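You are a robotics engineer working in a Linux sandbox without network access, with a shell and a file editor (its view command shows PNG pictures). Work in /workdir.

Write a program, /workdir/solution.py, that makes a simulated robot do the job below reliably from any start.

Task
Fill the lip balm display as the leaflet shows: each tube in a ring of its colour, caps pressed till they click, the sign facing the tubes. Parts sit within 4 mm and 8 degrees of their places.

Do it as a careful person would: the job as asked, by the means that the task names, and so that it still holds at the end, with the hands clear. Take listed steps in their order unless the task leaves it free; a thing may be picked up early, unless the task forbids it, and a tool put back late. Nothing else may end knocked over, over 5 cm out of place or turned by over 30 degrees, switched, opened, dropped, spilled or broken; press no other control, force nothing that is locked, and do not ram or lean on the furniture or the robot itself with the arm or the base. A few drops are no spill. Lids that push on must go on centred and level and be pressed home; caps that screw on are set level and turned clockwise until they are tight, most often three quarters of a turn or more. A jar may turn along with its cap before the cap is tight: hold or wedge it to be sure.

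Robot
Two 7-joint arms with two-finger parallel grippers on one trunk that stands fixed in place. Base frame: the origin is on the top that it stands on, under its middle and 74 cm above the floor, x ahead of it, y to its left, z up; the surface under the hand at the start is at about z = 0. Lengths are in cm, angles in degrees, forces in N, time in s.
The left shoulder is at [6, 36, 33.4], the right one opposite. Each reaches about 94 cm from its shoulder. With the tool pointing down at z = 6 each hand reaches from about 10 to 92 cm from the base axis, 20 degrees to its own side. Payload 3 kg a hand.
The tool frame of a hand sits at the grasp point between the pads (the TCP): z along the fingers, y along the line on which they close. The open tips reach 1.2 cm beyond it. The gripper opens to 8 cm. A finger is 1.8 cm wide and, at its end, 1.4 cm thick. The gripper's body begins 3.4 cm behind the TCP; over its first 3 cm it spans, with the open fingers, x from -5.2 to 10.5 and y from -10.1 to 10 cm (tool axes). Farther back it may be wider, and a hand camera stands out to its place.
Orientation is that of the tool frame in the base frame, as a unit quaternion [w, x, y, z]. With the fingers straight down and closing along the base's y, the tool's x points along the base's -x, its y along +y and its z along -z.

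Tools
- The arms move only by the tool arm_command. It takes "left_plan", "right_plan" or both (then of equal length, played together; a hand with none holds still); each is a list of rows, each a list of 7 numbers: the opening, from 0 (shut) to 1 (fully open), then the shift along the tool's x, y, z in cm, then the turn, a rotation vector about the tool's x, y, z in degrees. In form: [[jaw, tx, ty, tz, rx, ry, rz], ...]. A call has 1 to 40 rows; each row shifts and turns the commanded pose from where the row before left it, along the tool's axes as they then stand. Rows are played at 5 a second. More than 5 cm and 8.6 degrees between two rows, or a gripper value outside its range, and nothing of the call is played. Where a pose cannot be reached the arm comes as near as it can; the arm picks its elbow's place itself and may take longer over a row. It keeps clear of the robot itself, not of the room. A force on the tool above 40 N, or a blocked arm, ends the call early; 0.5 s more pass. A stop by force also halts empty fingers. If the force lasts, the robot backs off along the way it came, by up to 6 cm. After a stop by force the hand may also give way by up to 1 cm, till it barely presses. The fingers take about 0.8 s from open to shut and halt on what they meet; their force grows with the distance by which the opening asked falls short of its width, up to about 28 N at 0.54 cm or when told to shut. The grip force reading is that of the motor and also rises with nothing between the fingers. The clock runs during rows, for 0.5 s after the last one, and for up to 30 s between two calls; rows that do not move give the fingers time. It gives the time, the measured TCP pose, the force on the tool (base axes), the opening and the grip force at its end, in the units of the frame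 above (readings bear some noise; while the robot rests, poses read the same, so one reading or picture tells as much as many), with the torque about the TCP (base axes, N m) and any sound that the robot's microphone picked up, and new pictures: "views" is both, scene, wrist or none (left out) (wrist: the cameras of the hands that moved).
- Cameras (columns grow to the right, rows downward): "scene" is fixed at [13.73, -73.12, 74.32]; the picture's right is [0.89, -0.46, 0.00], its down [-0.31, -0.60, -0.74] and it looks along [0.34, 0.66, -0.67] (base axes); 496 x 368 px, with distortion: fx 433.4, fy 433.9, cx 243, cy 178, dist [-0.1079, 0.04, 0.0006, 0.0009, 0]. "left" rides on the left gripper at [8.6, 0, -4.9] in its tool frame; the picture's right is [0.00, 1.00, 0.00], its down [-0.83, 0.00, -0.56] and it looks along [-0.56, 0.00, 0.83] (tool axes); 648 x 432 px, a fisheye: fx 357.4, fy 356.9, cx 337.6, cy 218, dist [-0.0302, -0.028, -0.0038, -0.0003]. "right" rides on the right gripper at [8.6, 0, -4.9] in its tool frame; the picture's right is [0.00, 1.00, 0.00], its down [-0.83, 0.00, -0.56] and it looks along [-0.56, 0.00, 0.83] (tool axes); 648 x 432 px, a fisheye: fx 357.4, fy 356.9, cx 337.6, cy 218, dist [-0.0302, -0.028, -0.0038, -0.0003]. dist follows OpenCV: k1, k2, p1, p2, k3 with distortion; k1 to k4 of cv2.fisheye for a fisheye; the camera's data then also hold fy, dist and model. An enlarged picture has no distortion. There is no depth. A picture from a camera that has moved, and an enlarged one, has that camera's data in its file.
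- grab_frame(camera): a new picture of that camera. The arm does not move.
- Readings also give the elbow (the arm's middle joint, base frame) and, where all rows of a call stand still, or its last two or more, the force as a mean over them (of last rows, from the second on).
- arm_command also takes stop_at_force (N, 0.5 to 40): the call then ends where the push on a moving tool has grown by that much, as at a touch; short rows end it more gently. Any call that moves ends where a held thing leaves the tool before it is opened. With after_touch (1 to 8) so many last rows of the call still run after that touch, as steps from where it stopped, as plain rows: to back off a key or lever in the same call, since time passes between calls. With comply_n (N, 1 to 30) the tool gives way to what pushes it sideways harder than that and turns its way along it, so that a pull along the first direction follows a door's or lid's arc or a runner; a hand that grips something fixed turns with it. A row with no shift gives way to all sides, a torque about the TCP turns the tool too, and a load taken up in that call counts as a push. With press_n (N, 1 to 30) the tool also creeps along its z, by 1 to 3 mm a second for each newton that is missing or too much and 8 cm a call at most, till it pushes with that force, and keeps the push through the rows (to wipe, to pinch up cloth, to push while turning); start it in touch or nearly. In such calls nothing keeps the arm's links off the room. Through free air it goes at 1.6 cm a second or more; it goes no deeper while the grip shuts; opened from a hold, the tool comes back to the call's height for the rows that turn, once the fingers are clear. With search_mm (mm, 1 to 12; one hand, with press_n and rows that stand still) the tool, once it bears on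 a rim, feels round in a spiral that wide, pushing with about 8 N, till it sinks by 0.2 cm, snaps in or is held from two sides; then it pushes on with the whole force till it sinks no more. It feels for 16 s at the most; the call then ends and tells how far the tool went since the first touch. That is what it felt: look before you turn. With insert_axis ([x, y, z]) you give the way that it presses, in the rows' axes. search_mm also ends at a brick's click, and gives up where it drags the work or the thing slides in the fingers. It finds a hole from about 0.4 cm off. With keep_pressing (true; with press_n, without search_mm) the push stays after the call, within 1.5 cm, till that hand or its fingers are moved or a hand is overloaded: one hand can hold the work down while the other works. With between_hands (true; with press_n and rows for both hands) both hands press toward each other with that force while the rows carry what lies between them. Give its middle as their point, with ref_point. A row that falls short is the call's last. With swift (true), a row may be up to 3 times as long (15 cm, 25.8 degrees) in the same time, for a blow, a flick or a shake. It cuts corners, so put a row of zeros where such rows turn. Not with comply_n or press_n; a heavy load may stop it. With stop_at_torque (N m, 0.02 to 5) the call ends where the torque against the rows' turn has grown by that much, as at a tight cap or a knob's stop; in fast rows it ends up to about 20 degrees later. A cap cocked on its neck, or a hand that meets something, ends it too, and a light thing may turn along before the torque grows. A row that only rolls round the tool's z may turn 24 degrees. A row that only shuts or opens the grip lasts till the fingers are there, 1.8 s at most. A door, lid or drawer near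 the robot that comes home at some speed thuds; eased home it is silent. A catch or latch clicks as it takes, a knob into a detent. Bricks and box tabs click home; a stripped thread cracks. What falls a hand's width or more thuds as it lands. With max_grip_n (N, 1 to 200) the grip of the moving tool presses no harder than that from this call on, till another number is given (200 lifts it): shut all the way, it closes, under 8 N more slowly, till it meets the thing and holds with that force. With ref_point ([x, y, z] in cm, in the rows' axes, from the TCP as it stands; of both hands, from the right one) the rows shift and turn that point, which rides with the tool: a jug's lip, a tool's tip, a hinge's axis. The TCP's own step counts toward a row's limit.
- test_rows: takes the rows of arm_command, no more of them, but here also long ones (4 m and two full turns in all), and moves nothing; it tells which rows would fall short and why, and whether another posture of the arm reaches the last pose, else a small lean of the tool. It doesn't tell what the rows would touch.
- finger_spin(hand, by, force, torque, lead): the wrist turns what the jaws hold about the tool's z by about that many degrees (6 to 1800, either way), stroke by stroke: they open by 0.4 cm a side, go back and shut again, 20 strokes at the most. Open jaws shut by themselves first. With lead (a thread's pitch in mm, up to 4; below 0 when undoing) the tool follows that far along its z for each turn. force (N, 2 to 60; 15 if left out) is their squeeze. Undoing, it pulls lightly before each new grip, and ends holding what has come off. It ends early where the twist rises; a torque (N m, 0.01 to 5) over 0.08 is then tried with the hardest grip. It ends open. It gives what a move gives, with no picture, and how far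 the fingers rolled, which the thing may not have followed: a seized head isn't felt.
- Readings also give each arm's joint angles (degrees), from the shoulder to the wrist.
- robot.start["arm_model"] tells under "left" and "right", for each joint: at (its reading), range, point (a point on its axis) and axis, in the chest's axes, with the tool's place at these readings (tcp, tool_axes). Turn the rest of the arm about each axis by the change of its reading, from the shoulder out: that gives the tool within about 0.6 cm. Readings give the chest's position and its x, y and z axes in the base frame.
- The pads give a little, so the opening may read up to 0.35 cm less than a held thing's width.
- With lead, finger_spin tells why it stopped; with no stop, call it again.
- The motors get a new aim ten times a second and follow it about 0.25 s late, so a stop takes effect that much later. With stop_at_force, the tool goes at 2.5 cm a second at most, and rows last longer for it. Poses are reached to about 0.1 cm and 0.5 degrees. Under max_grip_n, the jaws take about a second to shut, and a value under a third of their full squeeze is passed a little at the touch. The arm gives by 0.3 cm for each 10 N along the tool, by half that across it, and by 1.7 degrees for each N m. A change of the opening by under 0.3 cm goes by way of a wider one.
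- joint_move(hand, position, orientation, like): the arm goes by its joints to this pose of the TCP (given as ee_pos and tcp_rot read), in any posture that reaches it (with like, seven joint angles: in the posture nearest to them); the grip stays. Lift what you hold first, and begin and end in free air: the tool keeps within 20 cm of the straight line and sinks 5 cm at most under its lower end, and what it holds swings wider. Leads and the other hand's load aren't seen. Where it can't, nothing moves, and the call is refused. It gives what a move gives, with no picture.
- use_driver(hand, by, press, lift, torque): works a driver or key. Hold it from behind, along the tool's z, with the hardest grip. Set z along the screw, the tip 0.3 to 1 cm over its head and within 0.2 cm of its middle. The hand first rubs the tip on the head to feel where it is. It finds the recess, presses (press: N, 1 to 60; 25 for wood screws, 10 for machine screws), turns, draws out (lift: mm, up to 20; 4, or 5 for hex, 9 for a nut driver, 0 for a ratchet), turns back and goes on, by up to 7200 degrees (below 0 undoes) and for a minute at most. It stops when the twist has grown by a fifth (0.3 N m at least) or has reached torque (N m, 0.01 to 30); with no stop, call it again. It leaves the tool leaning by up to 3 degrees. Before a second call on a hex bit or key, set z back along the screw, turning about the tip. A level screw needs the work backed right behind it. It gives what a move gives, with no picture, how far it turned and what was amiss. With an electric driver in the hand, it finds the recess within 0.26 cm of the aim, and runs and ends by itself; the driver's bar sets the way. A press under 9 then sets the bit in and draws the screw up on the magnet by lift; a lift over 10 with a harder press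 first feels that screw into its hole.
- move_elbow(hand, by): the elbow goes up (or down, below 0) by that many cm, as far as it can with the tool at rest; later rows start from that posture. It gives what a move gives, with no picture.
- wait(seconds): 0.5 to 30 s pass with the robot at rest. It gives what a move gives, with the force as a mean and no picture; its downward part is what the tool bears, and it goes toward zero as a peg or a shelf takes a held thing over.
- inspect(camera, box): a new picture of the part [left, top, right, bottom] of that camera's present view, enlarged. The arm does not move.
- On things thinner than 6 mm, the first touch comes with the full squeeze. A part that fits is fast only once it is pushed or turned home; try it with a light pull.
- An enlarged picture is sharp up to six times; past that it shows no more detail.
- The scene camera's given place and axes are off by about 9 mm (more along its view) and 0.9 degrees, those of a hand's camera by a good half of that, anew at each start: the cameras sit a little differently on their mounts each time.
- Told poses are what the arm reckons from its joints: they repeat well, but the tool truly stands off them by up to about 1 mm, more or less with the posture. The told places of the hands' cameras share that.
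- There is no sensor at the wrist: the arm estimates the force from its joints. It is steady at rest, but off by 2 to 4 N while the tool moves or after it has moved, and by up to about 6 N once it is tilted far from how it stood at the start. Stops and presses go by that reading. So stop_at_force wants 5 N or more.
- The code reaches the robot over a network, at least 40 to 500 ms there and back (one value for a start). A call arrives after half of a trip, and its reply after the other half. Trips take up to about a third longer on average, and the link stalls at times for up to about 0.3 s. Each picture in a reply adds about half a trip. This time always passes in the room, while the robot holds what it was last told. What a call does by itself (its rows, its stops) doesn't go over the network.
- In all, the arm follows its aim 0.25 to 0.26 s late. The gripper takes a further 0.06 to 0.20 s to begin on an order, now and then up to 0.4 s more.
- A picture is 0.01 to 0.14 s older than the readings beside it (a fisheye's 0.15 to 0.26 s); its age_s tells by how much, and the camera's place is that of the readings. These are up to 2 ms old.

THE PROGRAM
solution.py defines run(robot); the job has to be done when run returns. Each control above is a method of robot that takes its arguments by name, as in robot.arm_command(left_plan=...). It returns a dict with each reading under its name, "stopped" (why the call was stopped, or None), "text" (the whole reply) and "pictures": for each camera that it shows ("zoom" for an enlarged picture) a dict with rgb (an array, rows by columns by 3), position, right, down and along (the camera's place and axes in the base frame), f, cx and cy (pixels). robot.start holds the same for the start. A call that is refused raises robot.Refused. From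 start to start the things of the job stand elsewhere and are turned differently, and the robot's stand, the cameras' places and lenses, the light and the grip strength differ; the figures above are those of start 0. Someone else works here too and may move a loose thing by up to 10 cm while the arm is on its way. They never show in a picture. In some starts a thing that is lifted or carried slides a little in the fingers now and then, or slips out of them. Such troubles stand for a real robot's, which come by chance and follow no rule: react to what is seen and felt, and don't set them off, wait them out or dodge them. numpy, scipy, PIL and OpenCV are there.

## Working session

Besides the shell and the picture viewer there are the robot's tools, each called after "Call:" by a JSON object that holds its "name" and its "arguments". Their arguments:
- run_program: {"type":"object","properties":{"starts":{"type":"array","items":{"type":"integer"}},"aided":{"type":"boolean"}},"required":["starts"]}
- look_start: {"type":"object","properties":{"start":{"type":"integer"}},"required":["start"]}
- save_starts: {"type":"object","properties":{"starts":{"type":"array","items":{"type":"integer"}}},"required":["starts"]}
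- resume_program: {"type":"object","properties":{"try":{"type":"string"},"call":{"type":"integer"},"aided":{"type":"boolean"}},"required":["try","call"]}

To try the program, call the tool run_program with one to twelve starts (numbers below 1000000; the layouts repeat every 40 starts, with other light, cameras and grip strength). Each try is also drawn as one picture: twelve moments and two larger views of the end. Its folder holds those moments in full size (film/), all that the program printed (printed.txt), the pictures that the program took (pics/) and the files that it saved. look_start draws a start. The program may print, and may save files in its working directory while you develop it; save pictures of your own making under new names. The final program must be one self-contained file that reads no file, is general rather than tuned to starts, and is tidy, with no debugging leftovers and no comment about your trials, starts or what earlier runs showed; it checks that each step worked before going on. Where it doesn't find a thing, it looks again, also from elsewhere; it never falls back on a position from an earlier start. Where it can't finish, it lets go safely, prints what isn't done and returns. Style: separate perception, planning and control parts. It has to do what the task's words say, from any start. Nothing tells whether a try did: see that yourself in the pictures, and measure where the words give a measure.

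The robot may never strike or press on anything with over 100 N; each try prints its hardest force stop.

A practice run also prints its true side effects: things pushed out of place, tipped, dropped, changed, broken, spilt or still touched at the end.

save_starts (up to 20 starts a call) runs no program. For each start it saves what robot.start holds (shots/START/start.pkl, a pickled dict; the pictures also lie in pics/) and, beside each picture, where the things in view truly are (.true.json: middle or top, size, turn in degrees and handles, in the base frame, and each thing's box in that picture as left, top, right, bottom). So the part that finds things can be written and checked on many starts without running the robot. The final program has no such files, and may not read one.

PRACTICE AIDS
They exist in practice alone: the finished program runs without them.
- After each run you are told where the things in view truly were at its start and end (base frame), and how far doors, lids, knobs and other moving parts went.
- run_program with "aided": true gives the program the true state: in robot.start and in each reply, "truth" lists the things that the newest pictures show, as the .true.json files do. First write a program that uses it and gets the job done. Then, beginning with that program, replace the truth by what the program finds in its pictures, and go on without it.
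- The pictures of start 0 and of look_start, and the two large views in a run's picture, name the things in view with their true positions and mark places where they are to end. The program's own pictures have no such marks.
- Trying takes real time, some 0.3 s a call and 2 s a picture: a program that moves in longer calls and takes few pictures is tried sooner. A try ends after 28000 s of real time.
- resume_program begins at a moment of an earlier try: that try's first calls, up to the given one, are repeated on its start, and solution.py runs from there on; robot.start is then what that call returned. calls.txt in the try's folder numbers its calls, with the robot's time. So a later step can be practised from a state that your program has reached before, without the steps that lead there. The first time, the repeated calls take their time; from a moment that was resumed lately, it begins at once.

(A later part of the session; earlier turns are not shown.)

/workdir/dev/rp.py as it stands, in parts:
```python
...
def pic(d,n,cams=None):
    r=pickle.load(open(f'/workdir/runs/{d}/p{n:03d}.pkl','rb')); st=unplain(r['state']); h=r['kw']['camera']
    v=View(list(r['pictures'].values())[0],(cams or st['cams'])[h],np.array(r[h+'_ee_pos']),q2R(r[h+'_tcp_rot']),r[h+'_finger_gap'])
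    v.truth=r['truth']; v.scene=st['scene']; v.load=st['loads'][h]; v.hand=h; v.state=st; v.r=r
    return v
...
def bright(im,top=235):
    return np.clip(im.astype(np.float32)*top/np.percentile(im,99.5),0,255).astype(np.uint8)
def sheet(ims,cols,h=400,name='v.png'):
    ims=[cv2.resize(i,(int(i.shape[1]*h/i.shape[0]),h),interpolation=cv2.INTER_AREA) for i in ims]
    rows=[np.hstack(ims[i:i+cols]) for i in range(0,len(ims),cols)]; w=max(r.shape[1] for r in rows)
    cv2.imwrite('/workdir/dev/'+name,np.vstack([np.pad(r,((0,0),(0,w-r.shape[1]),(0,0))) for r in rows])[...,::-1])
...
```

```bash
cd /workdir/dev; sed -n 381,730p src/4_control.py
```

```text
        """Measure a part on the way down to it, or first from the side if it is hidden from above."""
        scene, mover, planner, known = self.scene, self.mover, self.mover.planner, grasp.thing
        lookout, blockers = planner.lookout(grasp), scene.solids(but=known)
        if lookout:
            mover.travel(hand, lookout)
            views = [hand.look()]
        else:
            views = mover.views_round(known.centre, (18.0, 24.0), 2, 9.0, hand)
        part, support = locate_part(views, known, blockers)
        if views and support < 0.35:
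            self.lose(known)
        strangers = [new for new in find_parts(views, scene, known.centre, 11.0)
                     if new.score > 0.6 and all(old.shape.distance(new.centre) > 1.0 for old in scene.loose)]
        if strangers and planner.rooms([grasp.pose], grasp.gap, [new.shape for new in strangers])[0] < TIGHT:
            self.look_round(known.centre)
            raise Trouble(f"something has been put beside the {known.name}")
        mover.travel(hand, grasp.following(part).shifted(grasp.entry))
        if planner.shows(hand.pose, known):
            close = hand.look(part.centre, LENGTH[part.kind] / 2 + 1.5)
            part, support = locate_part([close], part, blockers)
            if support < 0.45:
                self.lose(known)
            if known.kind == "cap" and not known.ends_known and closed_end(close, part) < 0.0:
                self.check_ends(known)
                raise Trouble("the cap's top was in doubt")
        return part

    def sight_sign(self, hand, grasp):
        pose, views = self.mover.planner.lookout(grasp), []
        for spot in (pose.shifted(-6.0 * grasp.thing.axes[:, 1]), pose):
            self.mover.travel(hand, spot)
            views.append(hand.look())
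        sign, support = measure_sign(views, grasp.thing, [])
        if support < 0.45:
            raise Surprise("the sign is no longer where it was")
        hand.go(grasp.following(sign).shifted(grasp.entry), step=1.5)
        return sign

    @staticmethod
    def check_load(hand, view=None):
        load, support = measure_load(view or hand.look(hand.held.centre, 4.2), hand.load)
        if support > 0.45:
            hand.load = load

    def sight_block(self, hand):
        """Measure the load and the block from over the seat."""
        scene, view = self.scene, hand.look()
        if hand.load.kind != "sign":
            self.check_load(hand)
        block, support = measure_block([view], scene.block, [hand.held.shape] + scene.fitted(), rough=True)
        if support < 0.5:
            self.find_block_again(self.mover.views_round(scene.block.origin + UP, (32.0, 37.0), 3, hand=hand))
            raise Trouble("the display is no longer where it was")
        scene.block = block

    def sight_seat(self, hand, ring):
        """Measure the load and its seat in one close picture. Gives the seat."""
        scene, kind = self.scene, hand.load.kind
        seat = scene.seat(kind, ring)
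        mouth = seat.foot + ENTRY[kind] * UP
        view = hand.look() if kind == "sign" else hand.look((mouth + hand.held.centre) / 2, 4.2)
        self.check_load(hand, view)
        blockers = [hand.held.shape] + scene.fitted(ring)
        if kind == "cap":
            tube, support = measure_part([view], scene.seat("tube", ring), blockers + scene.block.shapes(), TUBE_DOUBT)
            centre = tube.centre + (seat.centre[2] - tube.centre[2]) * tube.axis
            return replace(seat, centre=centre) if support > 0.45 else seat
        block, support = measure_block([view], scene.block, blockers, fine=True)
        if support > 0.45:
            scene.block = block
        return scene.seat(kind, ring)

    def confirm(self, hand, seat, ring):
        """Make sure that what the hand has let go of is in its seat. Gives how it sits: its height or its lean."""
        scene, sign = self.scene, seat.kind == "sign"
        measure, blockers = lean_in_slot if sign else height_in_seat, scene.block.shapes() + scene.fitted(ring)
        result = measure([hand.look() if sign else hand.look(seat.centre, 4.5)], seat, blockers)
        if result is None:
            result = measure(self.mover.views_round(seat.centre + UP, (24.0, 29.0), 2, 8.0), seat, blockers)
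        if result is None:
            raise Surprise(f"the {seat.name} is not in its place")
        return result


class Job:
    """Does the steps of the leaflet in order, and checks each of them."""
    STEPS = [(kind, ring) for row in ROWS for kind in ("tube", "cap") for ring in row] + [("sign", None)]
    ATTEMPTS = 10

    def __init__(self, robot):
        self.hands = [Hand(robot, name) for name in HANDS]
        arms = [hand.arm for hand in self.hands]
        self.scene = Scene(robot_shapes(arms))
        self.planner = Planner(arms, self.scene)
        self.mover = Mover(self.hands, self.planner)
        self.watcher = Watcher(self.mover, self.scene)
        self.surprised = False
        self.sign_home = None
        self.attempts = dict.fromkeys(self.STEPS, 0)
        self.tried = {step: [] for step in self.STEPS}

    # --- Handling ---

    def pick(self, hand, grasp):
        scene, sign = self.scene, grasp.thing.kind == "sign"
        hand.opening = grasp.gap
        thing = self.watcher.sight_sign(hand, grasp) if sign else self.watcher.sight_part(hand, grasp)
        pose = grasp.following(thing)
        hand.go(pose.shifted(grasp.entry - 0.3 * unit(grasp.entry)))
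        if hand.lower(pose, 8.0, 0.4):
            raise Surprise(f"the hand met something beside the {thing.name}")
        hand.set_opening(0.0)
        load = squared(thing, hand.pose)
        if not -0.3 < hand.gap - width_across(load) < 0.25 or hand.gap < 0.2:
            hand.set_opening(grasp.gap)
            raise Surprise(f"the fingers missed the {thing.name}")
        hand.load = load
        if sign:
            scene.sign, self.sign_home = None, hand.pose
        else:
            scene.loose.remove(grasp.thing)
        hand.go(hand.pose.shifted(grasp.entry * [1, 1, 0] + 3.5 * UP), step=1.0)

    def put_down(self, hand):
        """Set a tube or cap on a free spot, or the sign back where it stood."""
        sign = hand.load.kind == "sign"
        if not sign:
            self.watcher.check_load(hand)
        goal = self.sign_home if sign else self.planner.set_down(hand.arm, hand.load, hand.held)
        if goal is None:
            raise Trouble(f"there is no place for the {hand.load.name}")
        self.mover.travel(hand, goal.shifted((5.0 if sign else 3.0) * UP))
        hand.lower(goal.shifted(-0.1 * UP), 6.0, 0.3)
        thing = hand.held
        hand.let_go()
        hand.go(hand.pose.shifted(HOVER * UP), step=1.5)
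        if sign:
            self.scene.sign = thing
        else:
            self.watcher.look_round(thing.centre)

    def seating(self, hand, load, ring):
        """The best pose in reach that has the load in its seat, or None."""
        seatings = self.planner.seatings(hand.arm, load, self.scene.seat(load.kind, ring), ring, 5)
        return next((pose for _, pose in seatings if self.mover.can_visit(hand, [pose.shifted(HOVER * UP), pose])), None)

    def square_sign(self, hand, yaw):
        """Rest the sign's edge on the block beside the slot: that levels it, and tells how low it hangs."""
        block = self.scene.block
        rest = Sign(block.place(SLOT - [0.0, 1.3, 0.0]) + SIGN_HALF[2] * UP, about_z(block.yaw))
        pose = holding_pose(hand.load, rest.centre, yaw)
        hand.go(pose.at_height(max(hand.at[2], pose.at[2] + 2.5)))
        if not hand.lower(pose.shifted(-2.0 * UP), 9.0, 0.4):
            raise Surprise("the sign did not meet the display")
        hand.load = in_hand(rest, hand.at, hand.axes)
        hand.nudge(1.0, 0.5)

    def insert(self, hand, ring, yaw, short):
        """Aim and lower the load to so far short of its seat, at most thrice. Gives the seat, or None."""
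        kind = hand.load.kind
        seat = self.scene.seat(kind, ring)
        for offset in (0.0, 0.2, -0.2):
            if kind == "sign":
                yaw = seat.yaw + 180.0 * (hand.load.axes[0, 0] > 0)
                self.square_sign(hand, yaw)
            hand.go(holding_pose(hand.load, seat.centre + (ENTRY[kind] + 1.4) * UP, yaw), step=1.2)
            seat = self.watcher.sight_seat(hand, ring)
            goal = holding_pose(hand.load, seat.centre + offset * direction(yaw), yaw)
            for rise in (0.8, 0.35):
                hand.go(goal.shifted((ENTRY[kind] + rise) * UP), step=0.7)
            depth = {"tube": short if short > 0.5 else -0.2, "cap": 0.25, "sign": -0.3}[kind]
            hand.lower(goal.shifted(depth * UP), 9.0)
            if hand.at[2] - goal.at[2] < max(depth, 0.0) + (0.55 if depth < 0.5 else 0.35):
                return seat
            hand.nudge(ENTRY[kind], 0.5)
        return None

    def fit(self, hand, ring):
        """Put the load in its seat and let go. Tells whether that could be done."""
        scene, kind = self.scene, hand.load.kind
        for _ in range(3):
            pose = self.seating(hand, hand.load, ring)
            if pose is None:
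                return False
            self.mover.travel(hand, pose.shifted(HOVER * UP))
            planned, aim = hand.load, scene.seat(kind, ring).centre
            self.watcher.sight_block(hand)
            if norms(hand.load.foot - planned.foot) < 0.5 and angle_between(hand.load.axis, planned.axis) < 6.0:
                break
        hand.clicked = False
        seat = self.insert(hand, ring, pose.yaw, (pose.at + pose.axes @ planned.centre - aim)[2])
        if seat is None:
            if kind == "sign":
                raise Trouble("the sign does not go into its slot")
            return False
        if kind == "cap":
            hand.press()
        elif kind == "sign":
            hand.go(hand.pose.shifted(-SIGN_REST * seat.axes[:, 1]))
        hand.let_go()
        scene.note_fitted(kind, ring, hand.clicked)
        if kind == "sign":
            self.leave_sign(hand, seat)
        else:
            hand.go(hand.pose.shifted(5.0 * UP), step=1.5)
            self.watcher.confirm(hand, seat, ring)
        return True

    def leave_sign(self, hand, seat):
        """Draw back from the sign. If it has toppled across its slot, rest it on a wall of the slot anew."""
        hold, above = hand.pose, hand.pose.shifted(5.0 * UP)
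        for shift in (2.0 * SIGN_REST, -0.3 * SIGN_REST, None):
            hand.set_opening(3.6)
            hand.go(above, step=1.0)
            if self.watcher.confirm(hand, seat, None) < 2.7 or shift is None:
                return
            self.mover.take_turn(hand)
            self.mover.travel(hand, above)
            if hand.lower(hold.shifted(shift * seat.axes[:, 1]), 8.0, 0.4):
                raise Trouble("the fingers met the sign")
            hand.set_opening(0.0)
            hand.let_go()

    def press_cap(self, ring):
        """Press a cap that sits loosely on its tube with the shut fingertips."""
        under_tips = Part("cap", "white", (FINGER_REACH + LENGTH["cap"] / 2) * UP, -UP)
        for hand in self.mover.by_readiness():
            self.mover.take_turn(hand)
            pose = self.seating(hand, under_tips, ring)
            if pose:
                hand.opening, hand.clicked = 0.0, False
                self.mover.travel(hand, pose.shifted(3.0 * UP))
                hand.lower(pose.shifted(-0.3 * UP), 7.0)
                hand.press()
                hand.nudge(4.0, 1.0)
                if not hand.clicked:
                    raise Surprise("the cap did not click")
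                return self.scene.unpressed.discard(ring)
        raise Trouble("the cap cannot be pressed")

    # --- The order of the job ---

    def choose(self, seat, ring, tried):
        """The best transfer not yet tried that the robot finds in reach, and its hand."""
        def refused(transfer):
            grasp = transfer.grasp
            return any(grasp.arm is old.arm and norms(grasp.pose.at - old.pose.at) < 1.0
                       and np.abs(grasp.pose.axes - old.pose.axes).max() < 0.1 for old in tried)

        for _ in range(8):
            transfers = self.planner.transfers(self.scene.like(seat), seat, ring, refused)
            if not transfers:
                break
            for transfer in transfers[:4]:
                grasp = transfer.grasp
                if seat.kind == "cap" and abs(grasp.thing.axis[2]) < 0.9 and not grasp.thing.ends_known:
                    self.watcher.check_ends(grasp.thing)
                    break
                tried.append(grasp)
                hand = next(hand for hand in self.hands if hand.arm is grasp.arm)
                self.mover.take_turn(hand)
                if hand.gap > grasp.gap + 1.0:
                    hand.set_opening(grasp.gap)
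                visit = [self.planner.lookout(grasp) or grasp.above, grasp.above, grasp.pose, grasp.above]
                if self.mover.can_visit(hand, visit, [transfer.goal.shifted(4.0 * UP), transfer.goal]):
                    return hand, transfer
        tried.clear()
        raise Surprise(f"no {seat.name} is in sight and in reach")

    def attempt(self, kind, ring):
        """One go at a step."""
        seat = self.scene.seat(kind, ring)
        hand = next((hand for hand in self.hands if hand.load), None)
        if hand is None:
            if kind == "cap" and ring in self.scene.unpressed:
                return self.press_cap(ring)
            hand, transfer = self.choose(seat, ring, self.tried[kind, ring])
            self.pick(hand, transfer.grasp)
            if not transfer.seats:
                return self.put_down(hand)
        if hand.load.name != seat.name or not self.fit(hand, ring):
            self.put_down(hand)

    def trying(self, action, *arguments):
        """Do something, and tell whether it worked. After a trouble the hand draws back."""
        try:
            action(*arguments)
            return True
        except (Trouble, self.hands[0].robot.Refused) as trouble:
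            print(trouble)
            self.surprised |= isinstance(trouble, Surprise)
            for hand in self.hands:
                if not hand.parked:
                    self.mover.back_off(hand, isinstance(trouble, Stuck))
            return False

    def next_step(self):
        """The first step that is still to do and has not been given up, or None."""
        return next(((kind, ring) for kind, ring in self.STEPS
                     if not self.scene.is_done(kind, ring) and self.attempts[kind, ring] < self.ATTEMPTS
                     and (kind != "cap" or ring in self.scene.tubes)), None)

    def work(self):
        """Do step after step. After a surprise, look the table over as soon as the hands are empty."""
        while True:
            if self.surprised and not any(hand.load for hand in self.hands):
                self.trying(self.watcher.look_everywhere)
                self.surprised = False
            step = self.next_step()
            if step is None:
                return
            self.attempts[step] += 1
            self.trying(self.attempt, *step)

    def empty(self, hand):
        """Put the load away; failing that, let go of it where it first touches."""
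        if not any(self.trying(self.put_down, hand) or not hand.load for _ in range(2)):
            hand.lower(hand.pose.at_height(1.0), 6.0, 0.5)
            hand.let_go()
            hand.nudge(HOVER, 1.0)

    def finish(self):
        """Look the display over, and end with both hands empty and high above the table."""
        _, right = self.hands
        for hand in self.hands:
            if hand.load:
                self.empty(hand)
        self.watcher.take_stock()
        self.mover.take_turn(right)
        self.mover.fly(right, Pose(np.array([45.0, -15.0, 36.0]), 0.0))

    def do(self):
        """Do the job. Gives the steps that are not done."""
        if any(self.trying(self.watcher.get_to_know) for _ in range(3)):
            for _ in range(3):
                self.work()
                if self.trying(self.finish) and self.next_step() is None:
                    break
                self.surprised = True
        return [step for step in self.STEPS if not self.scene.is_done(*step)]


def run(robot):
    undone = Job(robot).do()
    for kind, ring in undone:
        print("Not done: " + ("the sign" if kind == "sign" else f"the {kind} for ring {ring + 1}"))
    if not undone:
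        print("The display is filled.")
```

```bash
cd /workdir/dev; ./lg 024_start259 90 275 200 all | grep -v measure_ | cut -c1-210 | head -150
```

```text
  #90 p027 [217, 138, 463, 384]
  #91 t184 arm l 3  [29.51, -9.79, 7.74] F [-0.1, 0.5, 1.6] g 3.19 q [54, 22, 8, 134, -8, 25, -42]
  #92 t186 arm l 10 {'stop_at_force': 8.0} [29.57, -9.69, 4.22] F [0.1, -0.6, 0.2] g 3.19 q [56, 27, 6, 133, -8, 21, -42]
  #93 t188 arm l 2  [29.58, -9.69, 4.23] F [-0.2, -0.8, -0.2] g 1.48 q [55, 27, 6, 133, -7, 21, -42]
  #94 t189 arm l 6  [29.54, -9.64, 7.7] F [0.5, 0.3, -0.2] g 1.48 q [55, 21, 7, 134, -7, 24, -42]
fit @94
  #96 t191 arm l 3  [29.57, -9.62, 12.21] F [0.4, 0.3, 0.3] g 1.48 q [53, 15, 9, 135, -4, 30, -44]
  #97 t193 arm l 10  [34.42, -1.03, 14.18] F [1.4, 0.1, -0.2] g 0.0 q [50, 6, 2, 144, 0, 30, -16] stopped in row 7 (left hand): the held thing left the tool; the commanded pose is now the measured one
PRINT the purple tube slipped from the fingers
  #98 t195 arm l 6  [34.34, -1.04, 18.18] F [0.0, 0.5, -0.4] g 0.0 q [50, 0, 3, 143, 0, 36, -16]
look_everywhere @98
  #99 t197 arm l 7  [38.94, 3.07, 31.03] F [-0.5, 0.8, 0.7] g 8.0 q [45, -13, 0, 136, 0, 56, -16]
  #100 t199 arm l 8  [52.99, 1.96, 29.42] F [-0.8, 1.4, 1.7] g 8.0 q [44, 20, -1, 96, -21, 86, -41]
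  #101 p028 
  #102 t203 arm l 14  [43.1, 7.03, 29.43] F [0.5, -0.3, 1.1] g 8.0 q [38, 4, -7, 117, 15, 85, 26]
  #103 p029 
  #104 t205 arm l 7  [28.96, 6.96, 29.53] F [0.5, 1.0, -0.3] g 8.0 q [47, -15, -5, 139, 19, 79, 35]
  #105 p030 
  #106 t208 arm l 11  [28.89, 34.96, 29.31] F [1.0, -0.6, -0.1] g 8.0 q [26, -38, -23, 156, -8, 91, 13]
  #107 p031 
  #108 t210 arm l 7  [42.99, 35.08, 29.52] F [-0.5, 0.7, 1.1] g 8.0 q [29, -11, -26, 132, -3, 87, 5]
  #109 p032 
  #110 t214 arm l 14  [52.98, 29.95, 29.45] F [-0.4, 0.8, 0.9] g 8.0 q [36, -5, -19, 131, -33, 68, -56]
  #111 p033 
  #112 t219 arm l 21  [31.59, 66.57, 32.02] F [0.3, 1.0, 0.9] g 8.0 q [-7, -34, -40, 146, -24, 63, 19]
  #113 t224 arm r 21  [52.99, -29.92, 29.44] F [-1.3, -0.6, 0.3] g 8.0 q [6, -5, 12, 131, -30, 67, -58]
  #114 p034 
  #115 t227 arm r 14  [43.01, -35.03, 29.49] F [0.5, 2.5, 1.0] g 8.0 q [-4, -9, 5, 132, 1, 87, 1]
  #116 p035 
  #117 t229 arm r 7  [28.97, -35.0, 29.44] F [-0.4, 1.0, -0.5] g 8.0 q [-2, -36, 4, 156, 2, 90, -1]
  #118 p036 
  #119 t232 arm r 11  [29.08, -7.04, 29.47] F [1.1, 0.0, 0.3] g 8.0 q [14, -16, 26, 139, 25, 82, 28]
  #120 p037 
  #121 t235 arm r 7  [43.04, -6.99, 29.53] F [-1.0, 0.1, 0.5] g 8.0 q [9, 4, 23, 117, 14, 84, 28]
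  #122 p038 
  #123 t238 arm r 14  [53.0, -1.99, 29.56] F [-0.6, 1.1, -0.3] g 8.0 q [16, 23, 32, 96, -31, 90, -34]
  #124 p039 
take_stock @124
  #126 t244 arm r 19  [44.66, 6.74, 27.26] F [-0.8, 0.5, 1.0] g 8.0 q [-12, 18, 63, 116, -18, 57, -160]
  #127 p040 [212, 91, 464, 343]
  #128 t245 arm r 4  [41.33, -0.67, 31.05] F [-0.8, 0.7, 0.7] g 8.0 q [-19, -14, 62, 129, 15, 59, -184]
  #129 t248 joi r 0 {'hand': 'right', 'position': [41.33, -0.67, 31.05], 'orientation': [0.0, 0.9470710329913113, 0.3210240777087761, 0.0], 'like': [44.99053803178866, -7.5666133612172635, -0.00041693
  #131 t254 arm r 25  [31.24, -4.55, 27.37] F [-1.3, 1.8, 0.5] g 8.0 q [28, -23, 23, 150, 11, 51, 3]
  #132 p041 [211, 90, 463, 342]
  #134 t257 arm r 13  [31.21, 6.81, 27.33] F [-0.9, 0.8, 1.0] g 8.0 q [17, -6, 42, 133, 6, 52, 95]
  #135 p042 [211, 93, 463, 345]
    height_in_seat orange tube -0.04
    height_in_seat white cap None
    height_in_seat purple tube None
    height_in_seat white cap None
    height_in_seat purple tube None
    height_in_seat white cap None
    height_in_seat orange tube None
    height_in_seat white cap None
    height_in_seat green tube None
    height_in_seat white cap None
    height_in_seat orange tube None
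    height_in_seat white cap None
    height_in_seat green tube None
    height_in_seat white cap None
    find_parts w(48.0,15.6)0.85 w(52.5,41.8)0.84 w(36.5,27.8)0.79 pL(25.4,-10.6)0.88 w(51.3,24.4)0.81 o(23.6,-28.0)0.78 p(48.8,-30.2)0.64 w(18.3,37.8)0.67 w(22.6,23.6)0.60 o(24.4,-11.9)0.62 g(43.2,-16
attempt @135 tube 1
  #136 t269 arm r 5  [41.1, -0.95, 30.98] F [-1.3, 0.8, 1.0] g 8.0 q [10, -9, 34, 130, 6, 57, 95]
  #137 t271 joi r 0 {'hand': 'right', 'position': [41.1, -0.95, 30.98], 'orientation': [0.0016029201485585703, 0.4540020749982463, 0.8909988100177781, -0.000816756504408314], 'like': [44.9911652012691
  #138 t272 arm r 2  [41.09, -0.96, 30.93] F [-0.9, 0.5, 1.0] g 3.21 q [39, -7, 6, 130, 1, 57, 98]
pick @139 right purple tube [ 48.75 -30.25   3.  ] pose [ 48.75 -30.25   4.2 ] 10 0.0 gap 3.2 cost 0.3
  #140 t276 arm r 13  [53.7, -29.31, 13.19] F [0.8, 0.3, 0.7] g 3.21 q [24, 10, -15, 141, 6, 30, -6]
  #141 p043 
    find_parts pL(48.0,-30.5)0.33
  #142 t278 arm r 5  [48.57, -29.9, 8.08] F [-1.4, 1.1, 0.9] g 3.21 q [23, 12, -13, 150, 8, 18, -8]
  #143 p044 [217, 138, 461, 382]
  #144 t279 arm r 3  [48.6, -29.91, 7.66] F [-0.8, 1.3, -0.1] g 3.21 q [22, 13, -12, 150, 10, 18, -9]
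  #145 t282 arm r 10 {'stop_at_force': 8.0} [48.64, -29.85, 4.26] F [-1.2, 0.3, 1.2] g 3.21 q [20, 19, -9, 149, 13, 13, -11]
  #146 t283 arm r 2  [48.64, -29.85, 4.26] F [-1.3, 0.3, 1.2] g 1.51 q [20, 19, -9, 149, 13, 13, -11]
  #147 t285 arm r 6  [48.62, -29.85, 7.7] F [-0.2, 0.6, 0.2] g 1.51 q [23, 13, -13, 150, 8, 18, -8]
fit @147
  #149 t287 arm r 3  [48.61, -29.86, 12.19] F [-0.2, 0.9, -0.1] g 1.51 q [24, 5, -16, 151, 4, 25, -4]
  #150 t291 arm r 18  [35.91, 3.4, 15.24] F [-0.3, 1.2, -0.5] g 1.51 q [39, 8, 14, 138, -3, 34, -78]
  #151 p045 
  #152 p046 [195, 148, 479, 432]
  #153 t294 arm r 7  [36.18, 3.23, 10.27] F [-0.9, 1.2, 0.0] g 1.51 q [44, 15, 8, 138, -8, 26, -73]
  #154 p047 [215, 173, 461, 419]
  #155 t296 arm r 4  [35.93, 3.41, 9.52] F [-0.3, 1.1, 0.6] g 1.51 q [44, 17, 8, 138, -9, 26, -73]
  #156 t297 arm r 3  [35.95, 3.33, 9.12] F [-1.1, 1.8, 0.6] g 1.51 q [44, 17, 8, 138, -9, 26, -73]
  #157 t300 arm r 12 {'stop_at_force': 9.0} [35.95, 3.41, 7.28] F [-0.4, 0.8, 2.0] g 1.51 q [45, 20, 7, 137, -11, 23, -71] stopped in row 12 (right hand): the force on the tool changed by as much as w
  #158 t301 arm r 2  [35.95, 3.41, 7.27] F [-0.2, 1.5, 1.2] g 2.21 q [45, 20, 7, 137, -11, 23, -71]
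  #159 t303 arm r 6  [35.94, 3.39, 12.25] F [0.0, 2.4, -0.3] g 2.21 q [43, 13, 9, 138, -8, 30, -73]
confirm @159
  #160 p048 [224, 131, 450, 357]
    height_in_seat purple tube 0.03
attempt @160 tube 2
pick @161 right purple tube [ 25.43 -10.57   0.8 ] pose [ 25.22 -10.12   1.68] 97 45.0 gap 6.0 cost 3.8
  #162 t305 arm r 3  [35.95, 3.37, 13.2] F [-1.3, 1.1, 0.5] g 6.01 q [43, 11, 10, 138, -7, 31, -74]
  #163 t308 arm r 10  [25.22, -10.06, 13.23] F [-0.3, 0.9, 0.0] g 6.01 q [57, 8, 8, 144, -24, 71, -15]
  #164 t310 arm r 6  [25.21, -10.15, 8.62] F [-0.2, 0.7, -0.1] g 6.01 q [56, 15, 8, 143, -27, 65, -11]
  #165 p049 
    find_parts pL(25.6,-10.7)0.95
  #166 t312 arm r 5  [25.32, -10.14, 5.46] F [-1.5, -0.8, -0.3] g 6.01 q [56, 20, 7, 143, -30, 61, -9]
  #167 t314 arm r 4  [25.32, -10.19, 3.87] F [-0.4, 0.6, -0.6] g 6.01 q [59, 22, 5, 142, -30, 59, -8]
  #168 p050 [209, 182, 459, 432]
  #169 t315 arm r 3  [25.22, -10.2, 3.61] F [-1.1, 1.2, -0.6] g 6.01 q [59, 23, 5, 142, -30, 59, -8]
  #170 t317 arm r 6 {'stop_at_force': 8.0} [25.27, -10.08, 1.66] F [-1.2, -0.1, -1.7] g 6.01 q [59, 27, 5, 140, -31, 57, -7]
  #171 t319 arm r 2  [25.27, -10.09, 1.66] F [-0.8, 0.0, -1.5] g 1.5 q [59, 27, 5, 140, -31, 57, -7]
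  #172 t320 arm r 6  [25.22, -10.03, 5.1] F [-1.7, 1.7, -0.5] g 1.5 q [58, 21, 6, 142, -29, 61, -9]
put_down @172
  #173 p051 [195, 148, 479, 432]
  #174 t322 arm r 4  [25.11, -10.07, 14.13] F [0.0, 0.9, -1.6] g 1.5 q [58, 6, 8, 144, -24, 72, -15]
  #175 t327 arm r 18  [21.84, 3.85, 14.13] F [-1.5, 0.1, -0.1] g 1.5 q [56, 1, 10, 152, -118, 18, -40]
  #176 t329 arm r 8  [21.69, 3.92, 5.96] F [-3.8, 0.6, 1.2] g 1.5 q [59, 16, 10, 148, -133, 27, -23]
  #177 t332 arm r 12 {'stop_at_force': 6.0} [21.73, 3.88, 2.98] F [-3.0, 0.0, 0.7] g 1.48 q [58, 22, 10, 146, -136, 30, -20]
  #178 t333 arm r 2  [21.73, 3.88, 2.98] F [-3.1, 0.1, 0.7] g 2.19 q [58, 22, 10, 146, -136, 30, -20]
  #179 t335 arm r 8  [21.71, 3.92, 10.95] F [-2.0, 0.6, 0.9] g 2.19 q [58, 7, 9, 150, -124, 21, -33]
look_closer @179
  #181 t338 arm r 7  [29.55, 10.41, 23.54] F [-1.4, 1.3, 0.5] g 2.19 q [53, 3, 10, 131, -1, 47, -156]
  #182 p052 
  #184 t344 arm r 25  [14.51, -2.34, 23.48] F [-0.3, 1.4, -2.2] g 2.19 q [48, -31, 30, 161, 20, 48, 21]
  #185 p053 
  #187 t348 arm r 15  [29.57, -2.45, 23.49] F [0.2, 1.1, 0.3] g 2.19 q [52, -15, 3, 151, 1, 44, -86]
  #188 p054 
    find_parts pL(23.2,5.3)0.95 w(17.6,-1.1)0.71 p(25.9,7.7)0.36
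attempt @188 tube 2
pick @189 right purple tube [23.22  5.3   0.8 ] pose [22.87  4.99  1.7 ] -139 35.0 gap 3.2 cost 2.8
  #190 t353 arm r 14  [22.86, 5.04, 10.22] F [-2.6, -0.3, 0.6] g 3.19 q [46, 10, 18, 147, -122, 18, -40]
  #191 t355 arm r 4  [22.79, 4.96, 8.7] F [-2.2, 0.2, 0.4] g 3.19 q [46, 13, 19, 146, -125, 20, -36]
  #192 p055 
    find_parts pL(23.3,5.2)0.96 wL(21.0,3.2)0.79
  #193 t357 arm r 6  [23.06, 5.06, 5.4] F [-1.4, 0.6, 1.4] g 3.19 q [47, 20, 18, 144, -132, 23, -31]
  #194 t358 arm r 4  [22.96, 4.97, 3.9] F [-2.4, 0.5, 0.8] g 3.19 q [47, 22, 18, 143, -134, 26, -29]
  #195 p056 [210, 178, 464, 432]
  #196 t360 arm r 3  [23.0, 4.96, 3.65] F [-2.7, 0.8, 0.0] g 3.19 q [47, 23, 18, 143, -135, 26, -28]
  #197 t362 arm r 6 {'stop_at_force': 8.0} [22.95, 4.94, 1.68] F [-2.1, 1.8, 1.2] g 3.19 q [47, 26, 18, 142, -137, 28, -27]
  #198 t363 arm r 2  [22.95, 4.93, 1.67] F [-2.2, 1.9, 1.2] g 1.48 q [47, 26, 18, 142, -137, 28, -27]
  #199 t365 arm r 6  [22.88, 4.94, 5.15] F [-2.2, 0.1, 0.9] g 1.48 q [47, 20, 18, 144, -133, 24, -30]
put_down @199
  #200 p057 [194, 146, 480, 432]
  #201 t367 arm r 4  [22.82, 4.92, 13.88] F [-2.8, 0.1, 2.0] g 1.48 q [47, 4, 16, 149, -115, 14, -48]
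  #202 t372 arm r 21  [34.16, 16.55, 13.71] F [-0.7, 1.2, -1.4] g 1.48 q [56, 48, 14, 75, -18, 98, -8]
  #203 t374 arm r 8  [34.06, 16.71, 4.87] F [-1.2, 0.2, -1.5] g 1.48 q [56, 56, 13, 74, -19, 91, -6]
  #204 t377 arm r 12 {'stop_at_force': 6.0} [34.07, 16.64, 1.77] F [-1.5, 0.2, 1.3] g 1.48 q [56, 60, 12, 72, -19, 89, -6]
  #205 t379 arm r 2  [34.11, 16.64, 1.68] F [-1.7, -0.4, -1.0] g 2.17 q [56, 60, 12, 72, -19, 89, -6]
  #206 t381 arm r 8  [34.01, 16.6, 9.64] F [-0.3, 1.4, -0.7] g 2.17 q [56, 51, 13, 76, -18, 94, -7]
look_closer @206
  #208 t383 arm r 3  [34.01, 16.6, 12.68] F [-0.7, -0.2, -1.1] g 2.17 q [56, 49, 14, 76, -18, 96, -7]
  #209 t387 arm r 21  [41.6, 22.43, 23.47] F [-1.2, 0.3, 1.9] g 2.17 q [24, 36, 43, 92, -27, 62, -146]
  #210 p058 
  #211 t390 arm r 10  [41.3, -0.61, 31.12] F [-0.7, 0.3, 0.5] g 2.17 q [-2, -10, 46, 130, 8, 58, -167]
  #212 t392 joi r 0 {'hand': 'right', 'position': [41.3, -0.61, 31.12], 'orientation': [-0.0001699197899637966, 0.9736786725451583, 0.22792386194532185, 0.0007258883476219431], 'like': [44.99004086164
  #214 t398 arm r 24  [26.4, 9.66, 23.48] F [-0.7, 0.5, 1.7] g 2.17 q [46, 0, 20, 135, 0, 46, 26]
  #215 p059 
  #217 t402 arm r 15  [41.55, 9.67, 23.43] F [0.3, 1.4, 2.0] g 2.17 q [37, 12, 15, 118, -4, 50, -85]
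```

```bash
cd /workdir/dev; cat rec.py x1.py rp.py t6.py build.py; ls ../runs/024_start259 | head -20
```

```text
# ---- development harness ----
import pickle as _pk, time as _tm, traceback as _tb
np.set_printoptions(precision=2, suppress=True, linewidth=200)
_log = open('log.txt', 'w')
def log(*a):
    print(*a, file=_log, flush=True)
_S = {'truth': None, 'job': None, 'n': 0, 'k': 0, 't': 0}
class Recorder:
    def __init__(s, robot):
        s.r = robot; s.start = robot.start; s.Refused = robot.Refused; s.last = robot.start
        _pk.dump(robot.start, open('start.pkl', 'wb'))
    def __getattr__(s, name):
        def call(**kw):
            assert _S['k'] < _S.get('limit', 900), 'dev limit'
            rep = getattr(s.r, name)(**kw); _S['k'] += 1; k = _S['k']
            if 'left_ee_pos' in rep: s.last = rep; _S['t'] = rep['t']
            if rep.get('pictures'):
                job = _S['job']; _S['truth'] = rep.get('truth')
                state = job and dict(scene=replace(job.scene, clutter=None), cams={h.name: h.camera for h in job.hands}, loads={h.name: h.load for h in job.hands})
                _pk.dump(dict(s.last, pictures=rep['pictures'], truth=rep.get('truth'), kw=kw, state=_plain(state)), open(f'p{_S["n"]:03d}.pkl', 'wb'))
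                log(f'  #{k} p{_S["n"]:03d}', kw.get('box', '')); _S['n'] += 1
            elif name == 'test_rows':
                if 'every row' not in rep['text']: log(f'  #{k} test', rep['text'][:400])
            else:
                h = 'left' if 'left_plan' in kw or kw.get('hand') == 'left' else 'right'
                rows = kw.get(h + '_plan', [])
                extra = [l for l in rep['text'].split('\n') if not l.startswith(('left_', 'right_', 't:', 'chest', 'left joints', 'right joints'))]
                log(f'  #{k} t{rep["t"]:.0f}', name[:3], h[0], len(rows), {k: v for k, v in kw.items() if 'plan' not in k and k != 'views'} or '',
                    rep[h + '_ee_pos'], 'F', rep[h + '_ft_force'], 'g', rep[h + '_finger_gap'], 'q', [round(q) for q in rep[h + '_joint angles']], *extra)
            return rep
        return call
def _plain(o):
    import dataclasses
    if dataclasses.is_dataclass(o): return ('@', type(o).__name__, {f.name: _plain(getattr(o, f.name)) for f in dataclasses.fields(o)})
    if isinstance(o, dict): return {k: _plain(v) for k, v in o.items()}
    if isinstance(o, list): return [_plain(v) for v in o]
    return o
def _true(kind, centre):
    key = {'sign': 'sign', 'block': 'block'}.get(kind, 'balm')
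    c = [t for t in _S['truth'] or [] if key in t['name'] and (key != 'balm' or 'sign' not in t['name'] and ('cap' in t['name']) == (kind == 'cap'))]
    if not c: return ''
    t = min(c, key=lambda t: norms(centre - t['centre']))
    return f"err {centre - t['centre']} yaw {t.get('yaw')} tilt {t.get('tilt')}"
def _tell(name, say):
    f = globals()[name]
    def g(*a, **k):
        r = f(*a, **k); log('    ' + name, *say(r, *a)); return r
    globals()[name] = g
_tell('measure_part', lambda r, v, p, *a: (p.name, r[0].centre, 'd', r[0].centre - p.centre, f'sup {r[1]:.2f}', _true(p.kind, r[0].centre)))
_tell('measure_sign', lambda r, v, p, *a: (r[0].centre, round(r[0].yaw, 1), f'sup {r[1]:.2f}', _true('sign', r[0].centre)))
_tell('measure_block', lambda r, v, b, *a: (r[0].origin, round(r[0].yaw, 2), 'd', r[0].origin - b.origin, f'sup {r[1]:.2f}', _true('block', r[0].origin + 2.3 * UP)))
_tell('measure_load', lambda r, v, l, *a: (r[0].centre, round(heading(-r[0].axis[[2, 0]]), 1), 'd', r[0].centre - l.centre, round(angle_between(r[0].axis, l.axis), 1), f'sup {r[1]:.2f}', _true(l.kind, r[0].moved(v.tool_axes, v.tool_at).centre), 'own', round(angle_between(v.tool_axes @ r[0].axis, UP), 1)))
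_tell('calibrate', lambda r, c, *a: (c.mount, r[0].origin, round(r[0].yaw, 2), f'sup {r[1]:.2f}'))
_tell('find_parts', lambda r, *a: [f'{p.colour[0]}{"" if p.upright else "L"}({p.centre[0]:.1f},{p.centre[1]:.1f}){p.score:.2f}' for p in r])
_tell('height_in_seat', lambda r, v, s, *a: (s.name, r if r is None else round(float(r), 2)))
_tell('lean_in_slot', lambda r, *a: (r if r is None else round(float(r), 1),))
_tell('closed_end', lambda r, *a: (round(float(r), 2),))
def _trace(cls, name, say=lambda *a, **k: ()):
    f = getattr(cls, name)
    def g(s, *a, **k):
        log(f'{name} @{_S["k"]}', *say(*a, **k))
        return f(s, *a, **k)
    setattr(cls, name, g)
_trace(Job, 'attempt', lambda kind, ring, *a: (kind, ring))
_trace(Job, 'pick', lambda h, g: (h.name, g.thing.name, g.thing.centre, 'pose', g.pose.at, round(g.pose.yaw), g.pose.pitch, 'gap', round(g.gap, 1), 'cost', round(g.cost, 1)))
for _n in ('fit', 'put_down', 'press_cap', 'finish', 'square_sign', 'leave_sign'): _trace(Job, _n)
for _n in ('look_closer', 'look_everywhere', 'get_to_know', 'take_stock', 'check_ends', 'confirm'): _trace(Watcher, _n)
_print = print
def print(*a, **k):
    if 'file' not in k: log('PRINT', *a); a = (f'@{_S["k"]}', *a)
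    _print(*a, **k)
def run(robot):
    job = _S['job'] = Job(Recorder(robot))
    try: print('undone', job.do())
    except Exception: log(_tb.format_exc()); print(_tb.format_exc()[-600:])
    print('t', _S['t'], 'pics', _S['n'], 'calls', _S['k'])
import build; build.lib()
import sol
from sol import *
import pickle,time,sys,glob,re
np.set_printoptions(precision=2, suppress=True, linewidth=200)
def q2R(q): return Rotation.from_quat([*q[1:],q[0]]).as_matrix()
def unplain(o):
    if isinstance(o,tuple) and o and isinstance(o[0],str) and o[0]=='@':
        import dataclasses
        c=getattr(sol,o[1]); names={f.name for f in dataclasses.fields(c)}
        return c(**{k:unplain(v) for k,v in o[2].items() if k in names})
    if isinstance(o,dict): return {k:unplain(v) for k,v in o.items()}
    if isinstance(o,list): return [unplain(v) for v in o]
    return o
def pic(d,n,cams=None):
    r=pickle.load(open(f'/workdir/runs/{d}/p{n:03d}.pkl','rb')); st=unplain(r['state']); h=r['kw']['camera']
    v=View(list(r['pictures'].values())[0],(cams or st['cams'])[h],np.array(r[h+'_ee_pos']),q2R(r[h+'_tcp_rot']),r[h+'_finger_gap'])
    v.truth=r['truth']; v.scene=st['scene']; v.load=st['loads'][h]; v.hand=h; v.state=st; v.r=r
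    return v
def overlay(v,pts,col=(255,0,0),im=None,r=1):
    im=v.picture['rgb'].copy() if im is None else im
    for p in v.project(pts): cv2.circle(im,tuple((p*16).astype(int).tolist()),int(16*r),col,-1,cv2.LINE_AA,4)
    return im
def bright(im,top=235):
    return np.clip(im.astype(np.float32)*top/np.percentile(im,99.5),0,255).astype(np.uint8)
def sheet(ims,cols,h=400,name='v.png'):
    ims=[cv2.resize(i,(int(i.shape[1]*h/i.shape[0]),h),interpolation=cv2.INTER_AREA) for i in ims]
    rows=[np.hstack(ims[i:i+cols]) for i in range(0,len(ims),cols)]; w=max(r.shape[1] for r in rows)
    cv2.imwrite('/workdir/dev/'+name,np.vstack([np.pad(r,((0,0),(0,w-r.shape[1]),(0,0))) for r in rows])[...,::-1])
def true_part(v,near,kind):
    c=[t for t in v.truth if 'balm' in t['name'] and 'sign' not in t['name'] and ('cap' in t['name'])==(kind=='cap')]
    return min(c,key=lambda t:norms(np.array(t['centre'])-near))
def arms_of(d):
    st=pickle.load(open(f'/workdir/runs/{d}/start.pkl','rb'))
    return [Arm(h,st['arm_model'][h],np.array(st['chest position'])) for h in HANDS]
def survey_of(d,n0=0,n=25):
    s=pic(d,n).state; return [pic(d,k,s['cams']) for k in range(n0,n0+12)], s['scene']
def draw(sc,V):
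    P=Grid.plane(0.); im=np.zeros(Grid.SHAPE+(3,)); n=np.zeros(Grid.SHAPE)
    for v in V:
        m=v.sample(v.open_to([]),P)*np.exp(-np.linalg.norm(P-v.eye,axis=-1)/2+20); im+=v.sample(v.picture['rgb'].astype(np.float32),P)*m[...,None]; n+=m
    im=bright(im/(n[...,None]+1e-30))
    for k,g in enumerate(sc.clutter.gaps): im[(g<0)&(ndimage.maximum_filter(g,3)>0)]=[(0,0,255),(0,255,255),(0,255,0),(255,255,0),(255,0,0)][k]
    for s in sc.solids():
        d=s.distance(P+.6*UP); im[(d<0)&(d>-.3)]=(255,0,255)
    return np.ascontiguousarray(im[::-1,::-1])
from rp import *
for arg in sys.argv[1:]:
    d,n=arg.split(':'); n=int(n)
    arms=arms_of(d); sc=pic(d,n).scene; pl=Planner(arms,sc)
    print([(t.centre,t.half,round(heading(t.axes[:,0]))) for t in sc.trays], sc.sign and sc.sign.centre)
    for p in sc.loose:
        t0=time.time(); tr=pl.transfers([p],sc.seat('cap',6),6,lambda t:False)
        print(d,p.name,p.centre,p.axis,f'{time.time()-t0:.0f}s',len(tr))
        for t in tr[:4]:
            g=t.grasp; lo=pl.lookout(g); b=in_hand(p,g.pose.at,g.pose.axes).centre
            a=min(arms,key=lambda a:norms(a.shoulder-p.centre)); o=g.pose.at-a.shoulder
            print('   ',g.arm.name,f'r{np.hypot(*o[:2]):.1f} off{wrap(2*(g.pose.yaw-heading(o)))/2:.0f} p{g.pose.pitch} z{g.pose.at[2]:.1f} gap{g.gap:.1f} c{t.cost:.1f}',b,g.entry,t.seats,lo is not None, pl.route(g.arm,g.arm.aside(),lo or g.above,3.,None) is not None, pl.route(g.arm,g.above,t.goal.shifted(4*UP),3.,None) is not None)
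import glob,sys
def source(extra=()):
    return ''.join(open(f).read() for f in sorted(glob.glob('/workdir/dev/src/*.py')))+''.join(open('/workdir/dev/'+f).read() for f in extra)
def lib():
    open('/workdir/dev/sol.py','w').write(source())
if __name__=='__main__':
    lib(); open('/workdir/solution.py','w').write(source(sys.argv[1:]))
calls.txt
film
film.png
log.txt
p000.pkl
p001.pkl
p002.pkl
p003.pkl
p004.pkl
p005.pkl
p006.pkl
p007.pkl
p008.pkl
p009.pkl
p010.pkl
p011.pkl
p012.pkl
p013.pkl
p014.pkl
p015.pkl
```

```bash
cd /workdir/dev; ./lg 024_start259 161 275 220 | grep -v "^  #.* p[0-9]" | cut -c1-220 | head -90; cat > /tmp/a.py <<'E'
from rp import *
d='024_start259'
ims=[bright(pic(d,n).picture['rgb']) for n in (49,50,51,52,56,57)]
sheet(ims,3,400)
E
PYTHONPATH=. python /tmp/a.py
```

```text
pick @161 right purple tube [ 25.43 -10.57   0.8 ] pose [ 25.22 -10.12   1.68] 97 45.0 gap 6.0 cost 3.8
    measure_part purple tube [ 25.52 -10.64   0.82] d [ 0.09 -0.06  0.02] sup 0.90 err [ 0.02 -0.04  0.02] yaw -142.0 tilt 90
    find_parts pL(25.6,-10.7)0.95
    measure_part purple tube [ 25.44 -10.57   0.85] d [-0.08  0.07  0.04] sup 0.86 err [-0.06  0.03  0.05] yaw -142.0 tilt 90
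put_down @172
    measure_load [-1.12  0.09  1.89] 51.6 d [-0.9   0.09  0.97] 6.8 sup 0.55 err [-0.3   0.81 -1.33] yaw -170.0 tilt 90 own 96.7
look_closer @179
    find_parts pL(23.2,5.3)0.95 w(17.6,-1.1)0.71 p(25.9,7.7)0.36
attempt @188 tube 2
pick @189 right purple tube [23.22  5.3   0.8 ] pose [22.87  4.99  1.7 ] -139 35.0 gap 3.2 cost 2.8
    measure_part purple tube [23.35  5.32  0.8 ] d [ 0.13  0.02 -0.  ] sup 0.93 err [-0.05  0.02 -0.  ] yaw -48.0 tilt 90
    find_parts pL(23.3,5.2)0.96 wL(21.0,3.2)0.79
    measure_part purple tube [23.29  5.27  0.84] d [-0.06 -0.05  0.04] sup 0.75 err [-0.11 -0.03  0.04] yaw -48.0 tilt 90
    measure_part purple tube [23.3   5.27  0.84] d [-0.41 -0.05  0.04] sup 0.75 err [-0.1  -0.03  0.04] yaw -48.0 tilt 90
    measure_part purple tube [23.29  5.27  0.84] d [-0.23 -0.35  0.05] sup 0.75 err [-0.11 -0.03  0.04] yaw -48.0 tilt 90
    measure_part purple tube [23.29  5.27  0.84] d [ 0.11 -0.35  0.04] sup 0.75 err [-0.11 -0.03  0.04] yaw -48.0 tilt 90
    measure_part purple tube [23.29  5.27  0.84] d [ 0.29 -0.05  0.04] sup 0.76 err [-0.11 -0.03  0.04] yaw -48.0 tilt 90
put_down @199
    measure_load [ 0.   -0.02  0.94] 50.0 d [ 0.08 -0.02 -0.02] 4.7 sup 0.87 err [-0.04  0.02  0.08] yaw -46.0 tilt 90 own 84.8
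look_closer @206
    find_parts pL(33.9,16.1)0.97 w(36.6,27.8)0.69
attempt @218 tube 2
pick @219 right purple tube [33.93 16.15  0.8 ] pose [34.01 16.61  1.7 ] 80 35.0 gap 3.2 cost 1.7
    measure_part purple tube [33.95 15.98  0.82] d [ 0.02 -0.17  0.02] sup 0.83 err [-0.05 -0.02  0.02] yaw 170.0 tilt 90
    find_parts pL(33.9,16.0)0.96 wL(34.5,19.0)0.62
    measure_part purple tube [33.96 16.08  0.85] d [0.01 0.1  0.03] sup 0.80 err [-0.04  0.08  0.05] yaw 170.0 tilt 90
put_down @229
    measure_load [0.05 0.01 0.87] 50.7 d [ 0.14  0.01 -0.06] 4.0 sup 0.83 err [-0.1   0.08  0.2 ] yaw 170.0 tilt 90 own 85.8
look_closer @234
    find_parts pL(33.9,16.1)0.97 w(36.6,27.8)0.69
attempt @244 tube 2
pick @245 right purple tube [33.92 16.07  0.8 ] pose [33.83 15.56  1.7 ] 80 35.0 gap 3.2 cost 1.9
    measure_part purple tube [33.98 15.96  0.82] d [ 0.06 -0.12  0.02] sup 0.64 err [-0.02  0.06  0.02] yaw 170.0 tilt 90
    measure_part purple tube [33.98 15.96  0.82] d [-0.29 -0.11  0.02] sup 0.68 err [-0.02  0.06  0.02] yaw 170.0 tilt 90
    measure_part purple tube [33.98 15.96  0.82] d [-0.12 -0.42  0.02] sup 0.67 err [-0.02  0.06  0.02] yaw 170.0 tilt 90
    measure_part purple tube [33.95 15.97  0.82] d [ 0.2  -0.41  0.02] sup 0.66 err [-0.05  0.07  0.02] yaw 170.0 tilt 90
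    measure_part purple tube [33.95 15.96  0.82] d [ 0.37 -0.11  0.02] sup 0.66 err [-0.05  0.06  0.02] yaw 170.0 tilt 90
    measure_part purple tube [33.95 15.96  0.83] d [0.2  0.19 0.03] sup 0.67 err [-0.05  0.06  0.03] yaw 170.0 tilt 90
    measure_part purple tube [33.98 15.96  0.82] d [-0.12  0.18  0.02] sup 0.66 err [-0.02  0.06  0.02] yaw 170.0 tilt 90
    find_parts pL(33.9,15.8)0.96
    measure_part purple tube [33.97 16.    0.87] d [-0.01  0.04  0.05] sup 0.65 err [-0.03  0.1   0.07] yaw 170.0 tilt 90
    measure_part purple tube [33.97 16.02  0.88] d [-0.36  0.06  0.05] sup 0.72 err [-0.03  0.12  0.08] yaw 170.0 tilt 90
    measure_part purple tube [33.98 16.04  0.87] d [-0.18 -0.23  0.05] sup 0.66 err [-0.02  0.14  0.07] yaw 170.0 tilt 90
    measure_part purple tube [33.98 16.04  0.87] d [ 0.17 -0.23  0.05] sup 0.67 err [-0.02  0.14  0.07] yaw 170.0 tilt 90
    measure_part purple tube [33.97 16.    0.87] d [0.34 0.04 0.04] sup 0.67 err [-0.03  0.1   0.07] yaw 170.0 tilt 90
    measure_part purple tube [33.97 16.    0.87] d [0.16 0.34 0.05] sup 0.66 err [-0.03  0.1   0.07] yaw 170.0 tilt 90
    measure_part purple tube [33.97 16.    0.87] d [-0.19  0.34  0.05] sup 0.66 err [-0.03  0.1   0.07] yaw 170.0 tilt 90
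put_down @255
    measure_load [-0.9   0.03  0.42] 42.7 d [0.03 0.03 0.03] 12.2 sup 0.73 err [-0.02  0.    0.  ] yaw 169.0 tilt 90 own 77.8
look_closer @262
    find_parts pL(53.1,0.5)0.97
attempt @271 tube 2
PRINT no purple tube is in sight and in reach
look_everywhere @271Traceback (most recent call last):
  File "/tmp/a.py", line 1, in <module>
    from rp import *
  File "/workdir/dev/rp.py", line 2, in <module>
    import sol
  File "/workdir/dev/sol.py", line 14, in <module>
    import cv2
ModuleNotFoundError: No module named 'cv2'
```

View /workdir/dev/v.png

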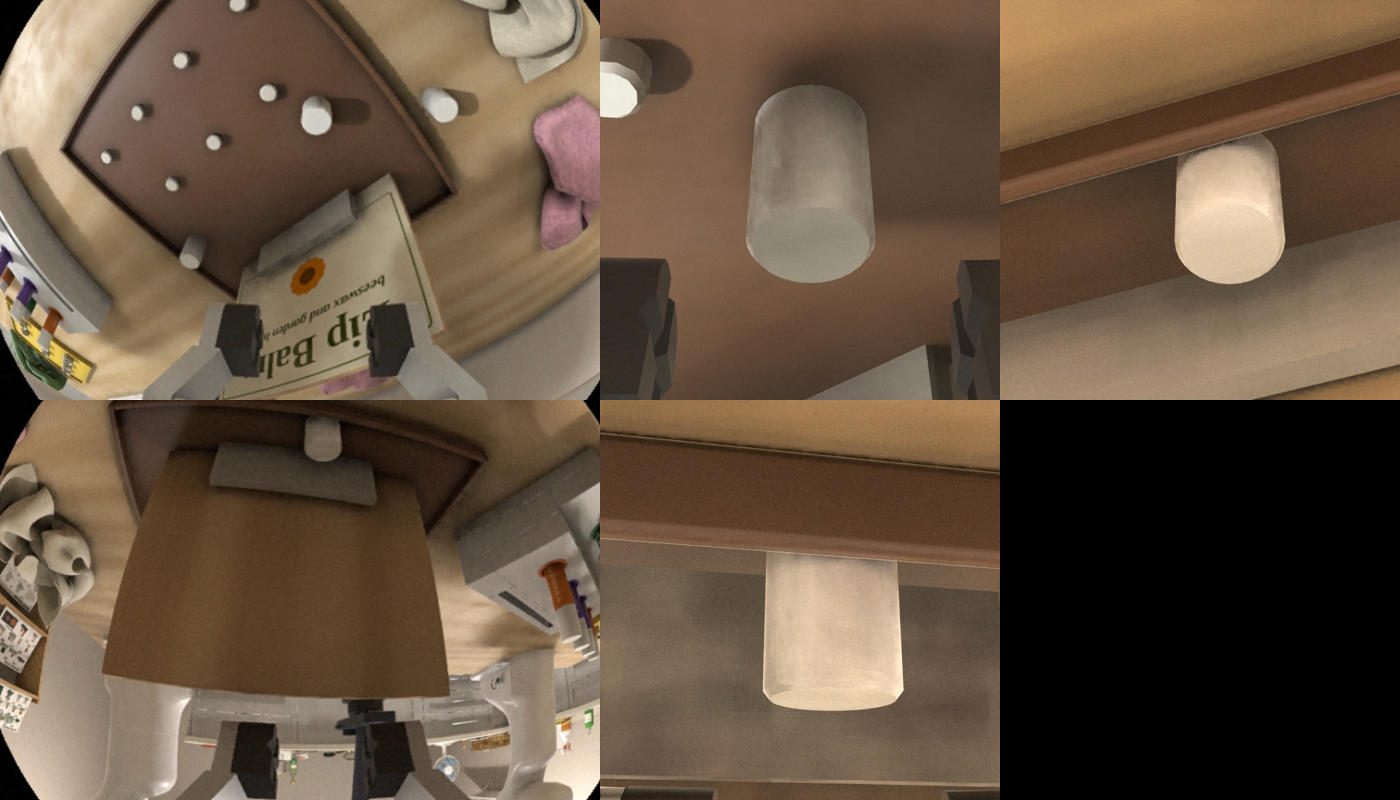

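```bash
cd /workdir/dev; cp /tmp/a.py a.py; export OMP_NUM_THREADS=1; python a.py
```

```text
(no output)
```

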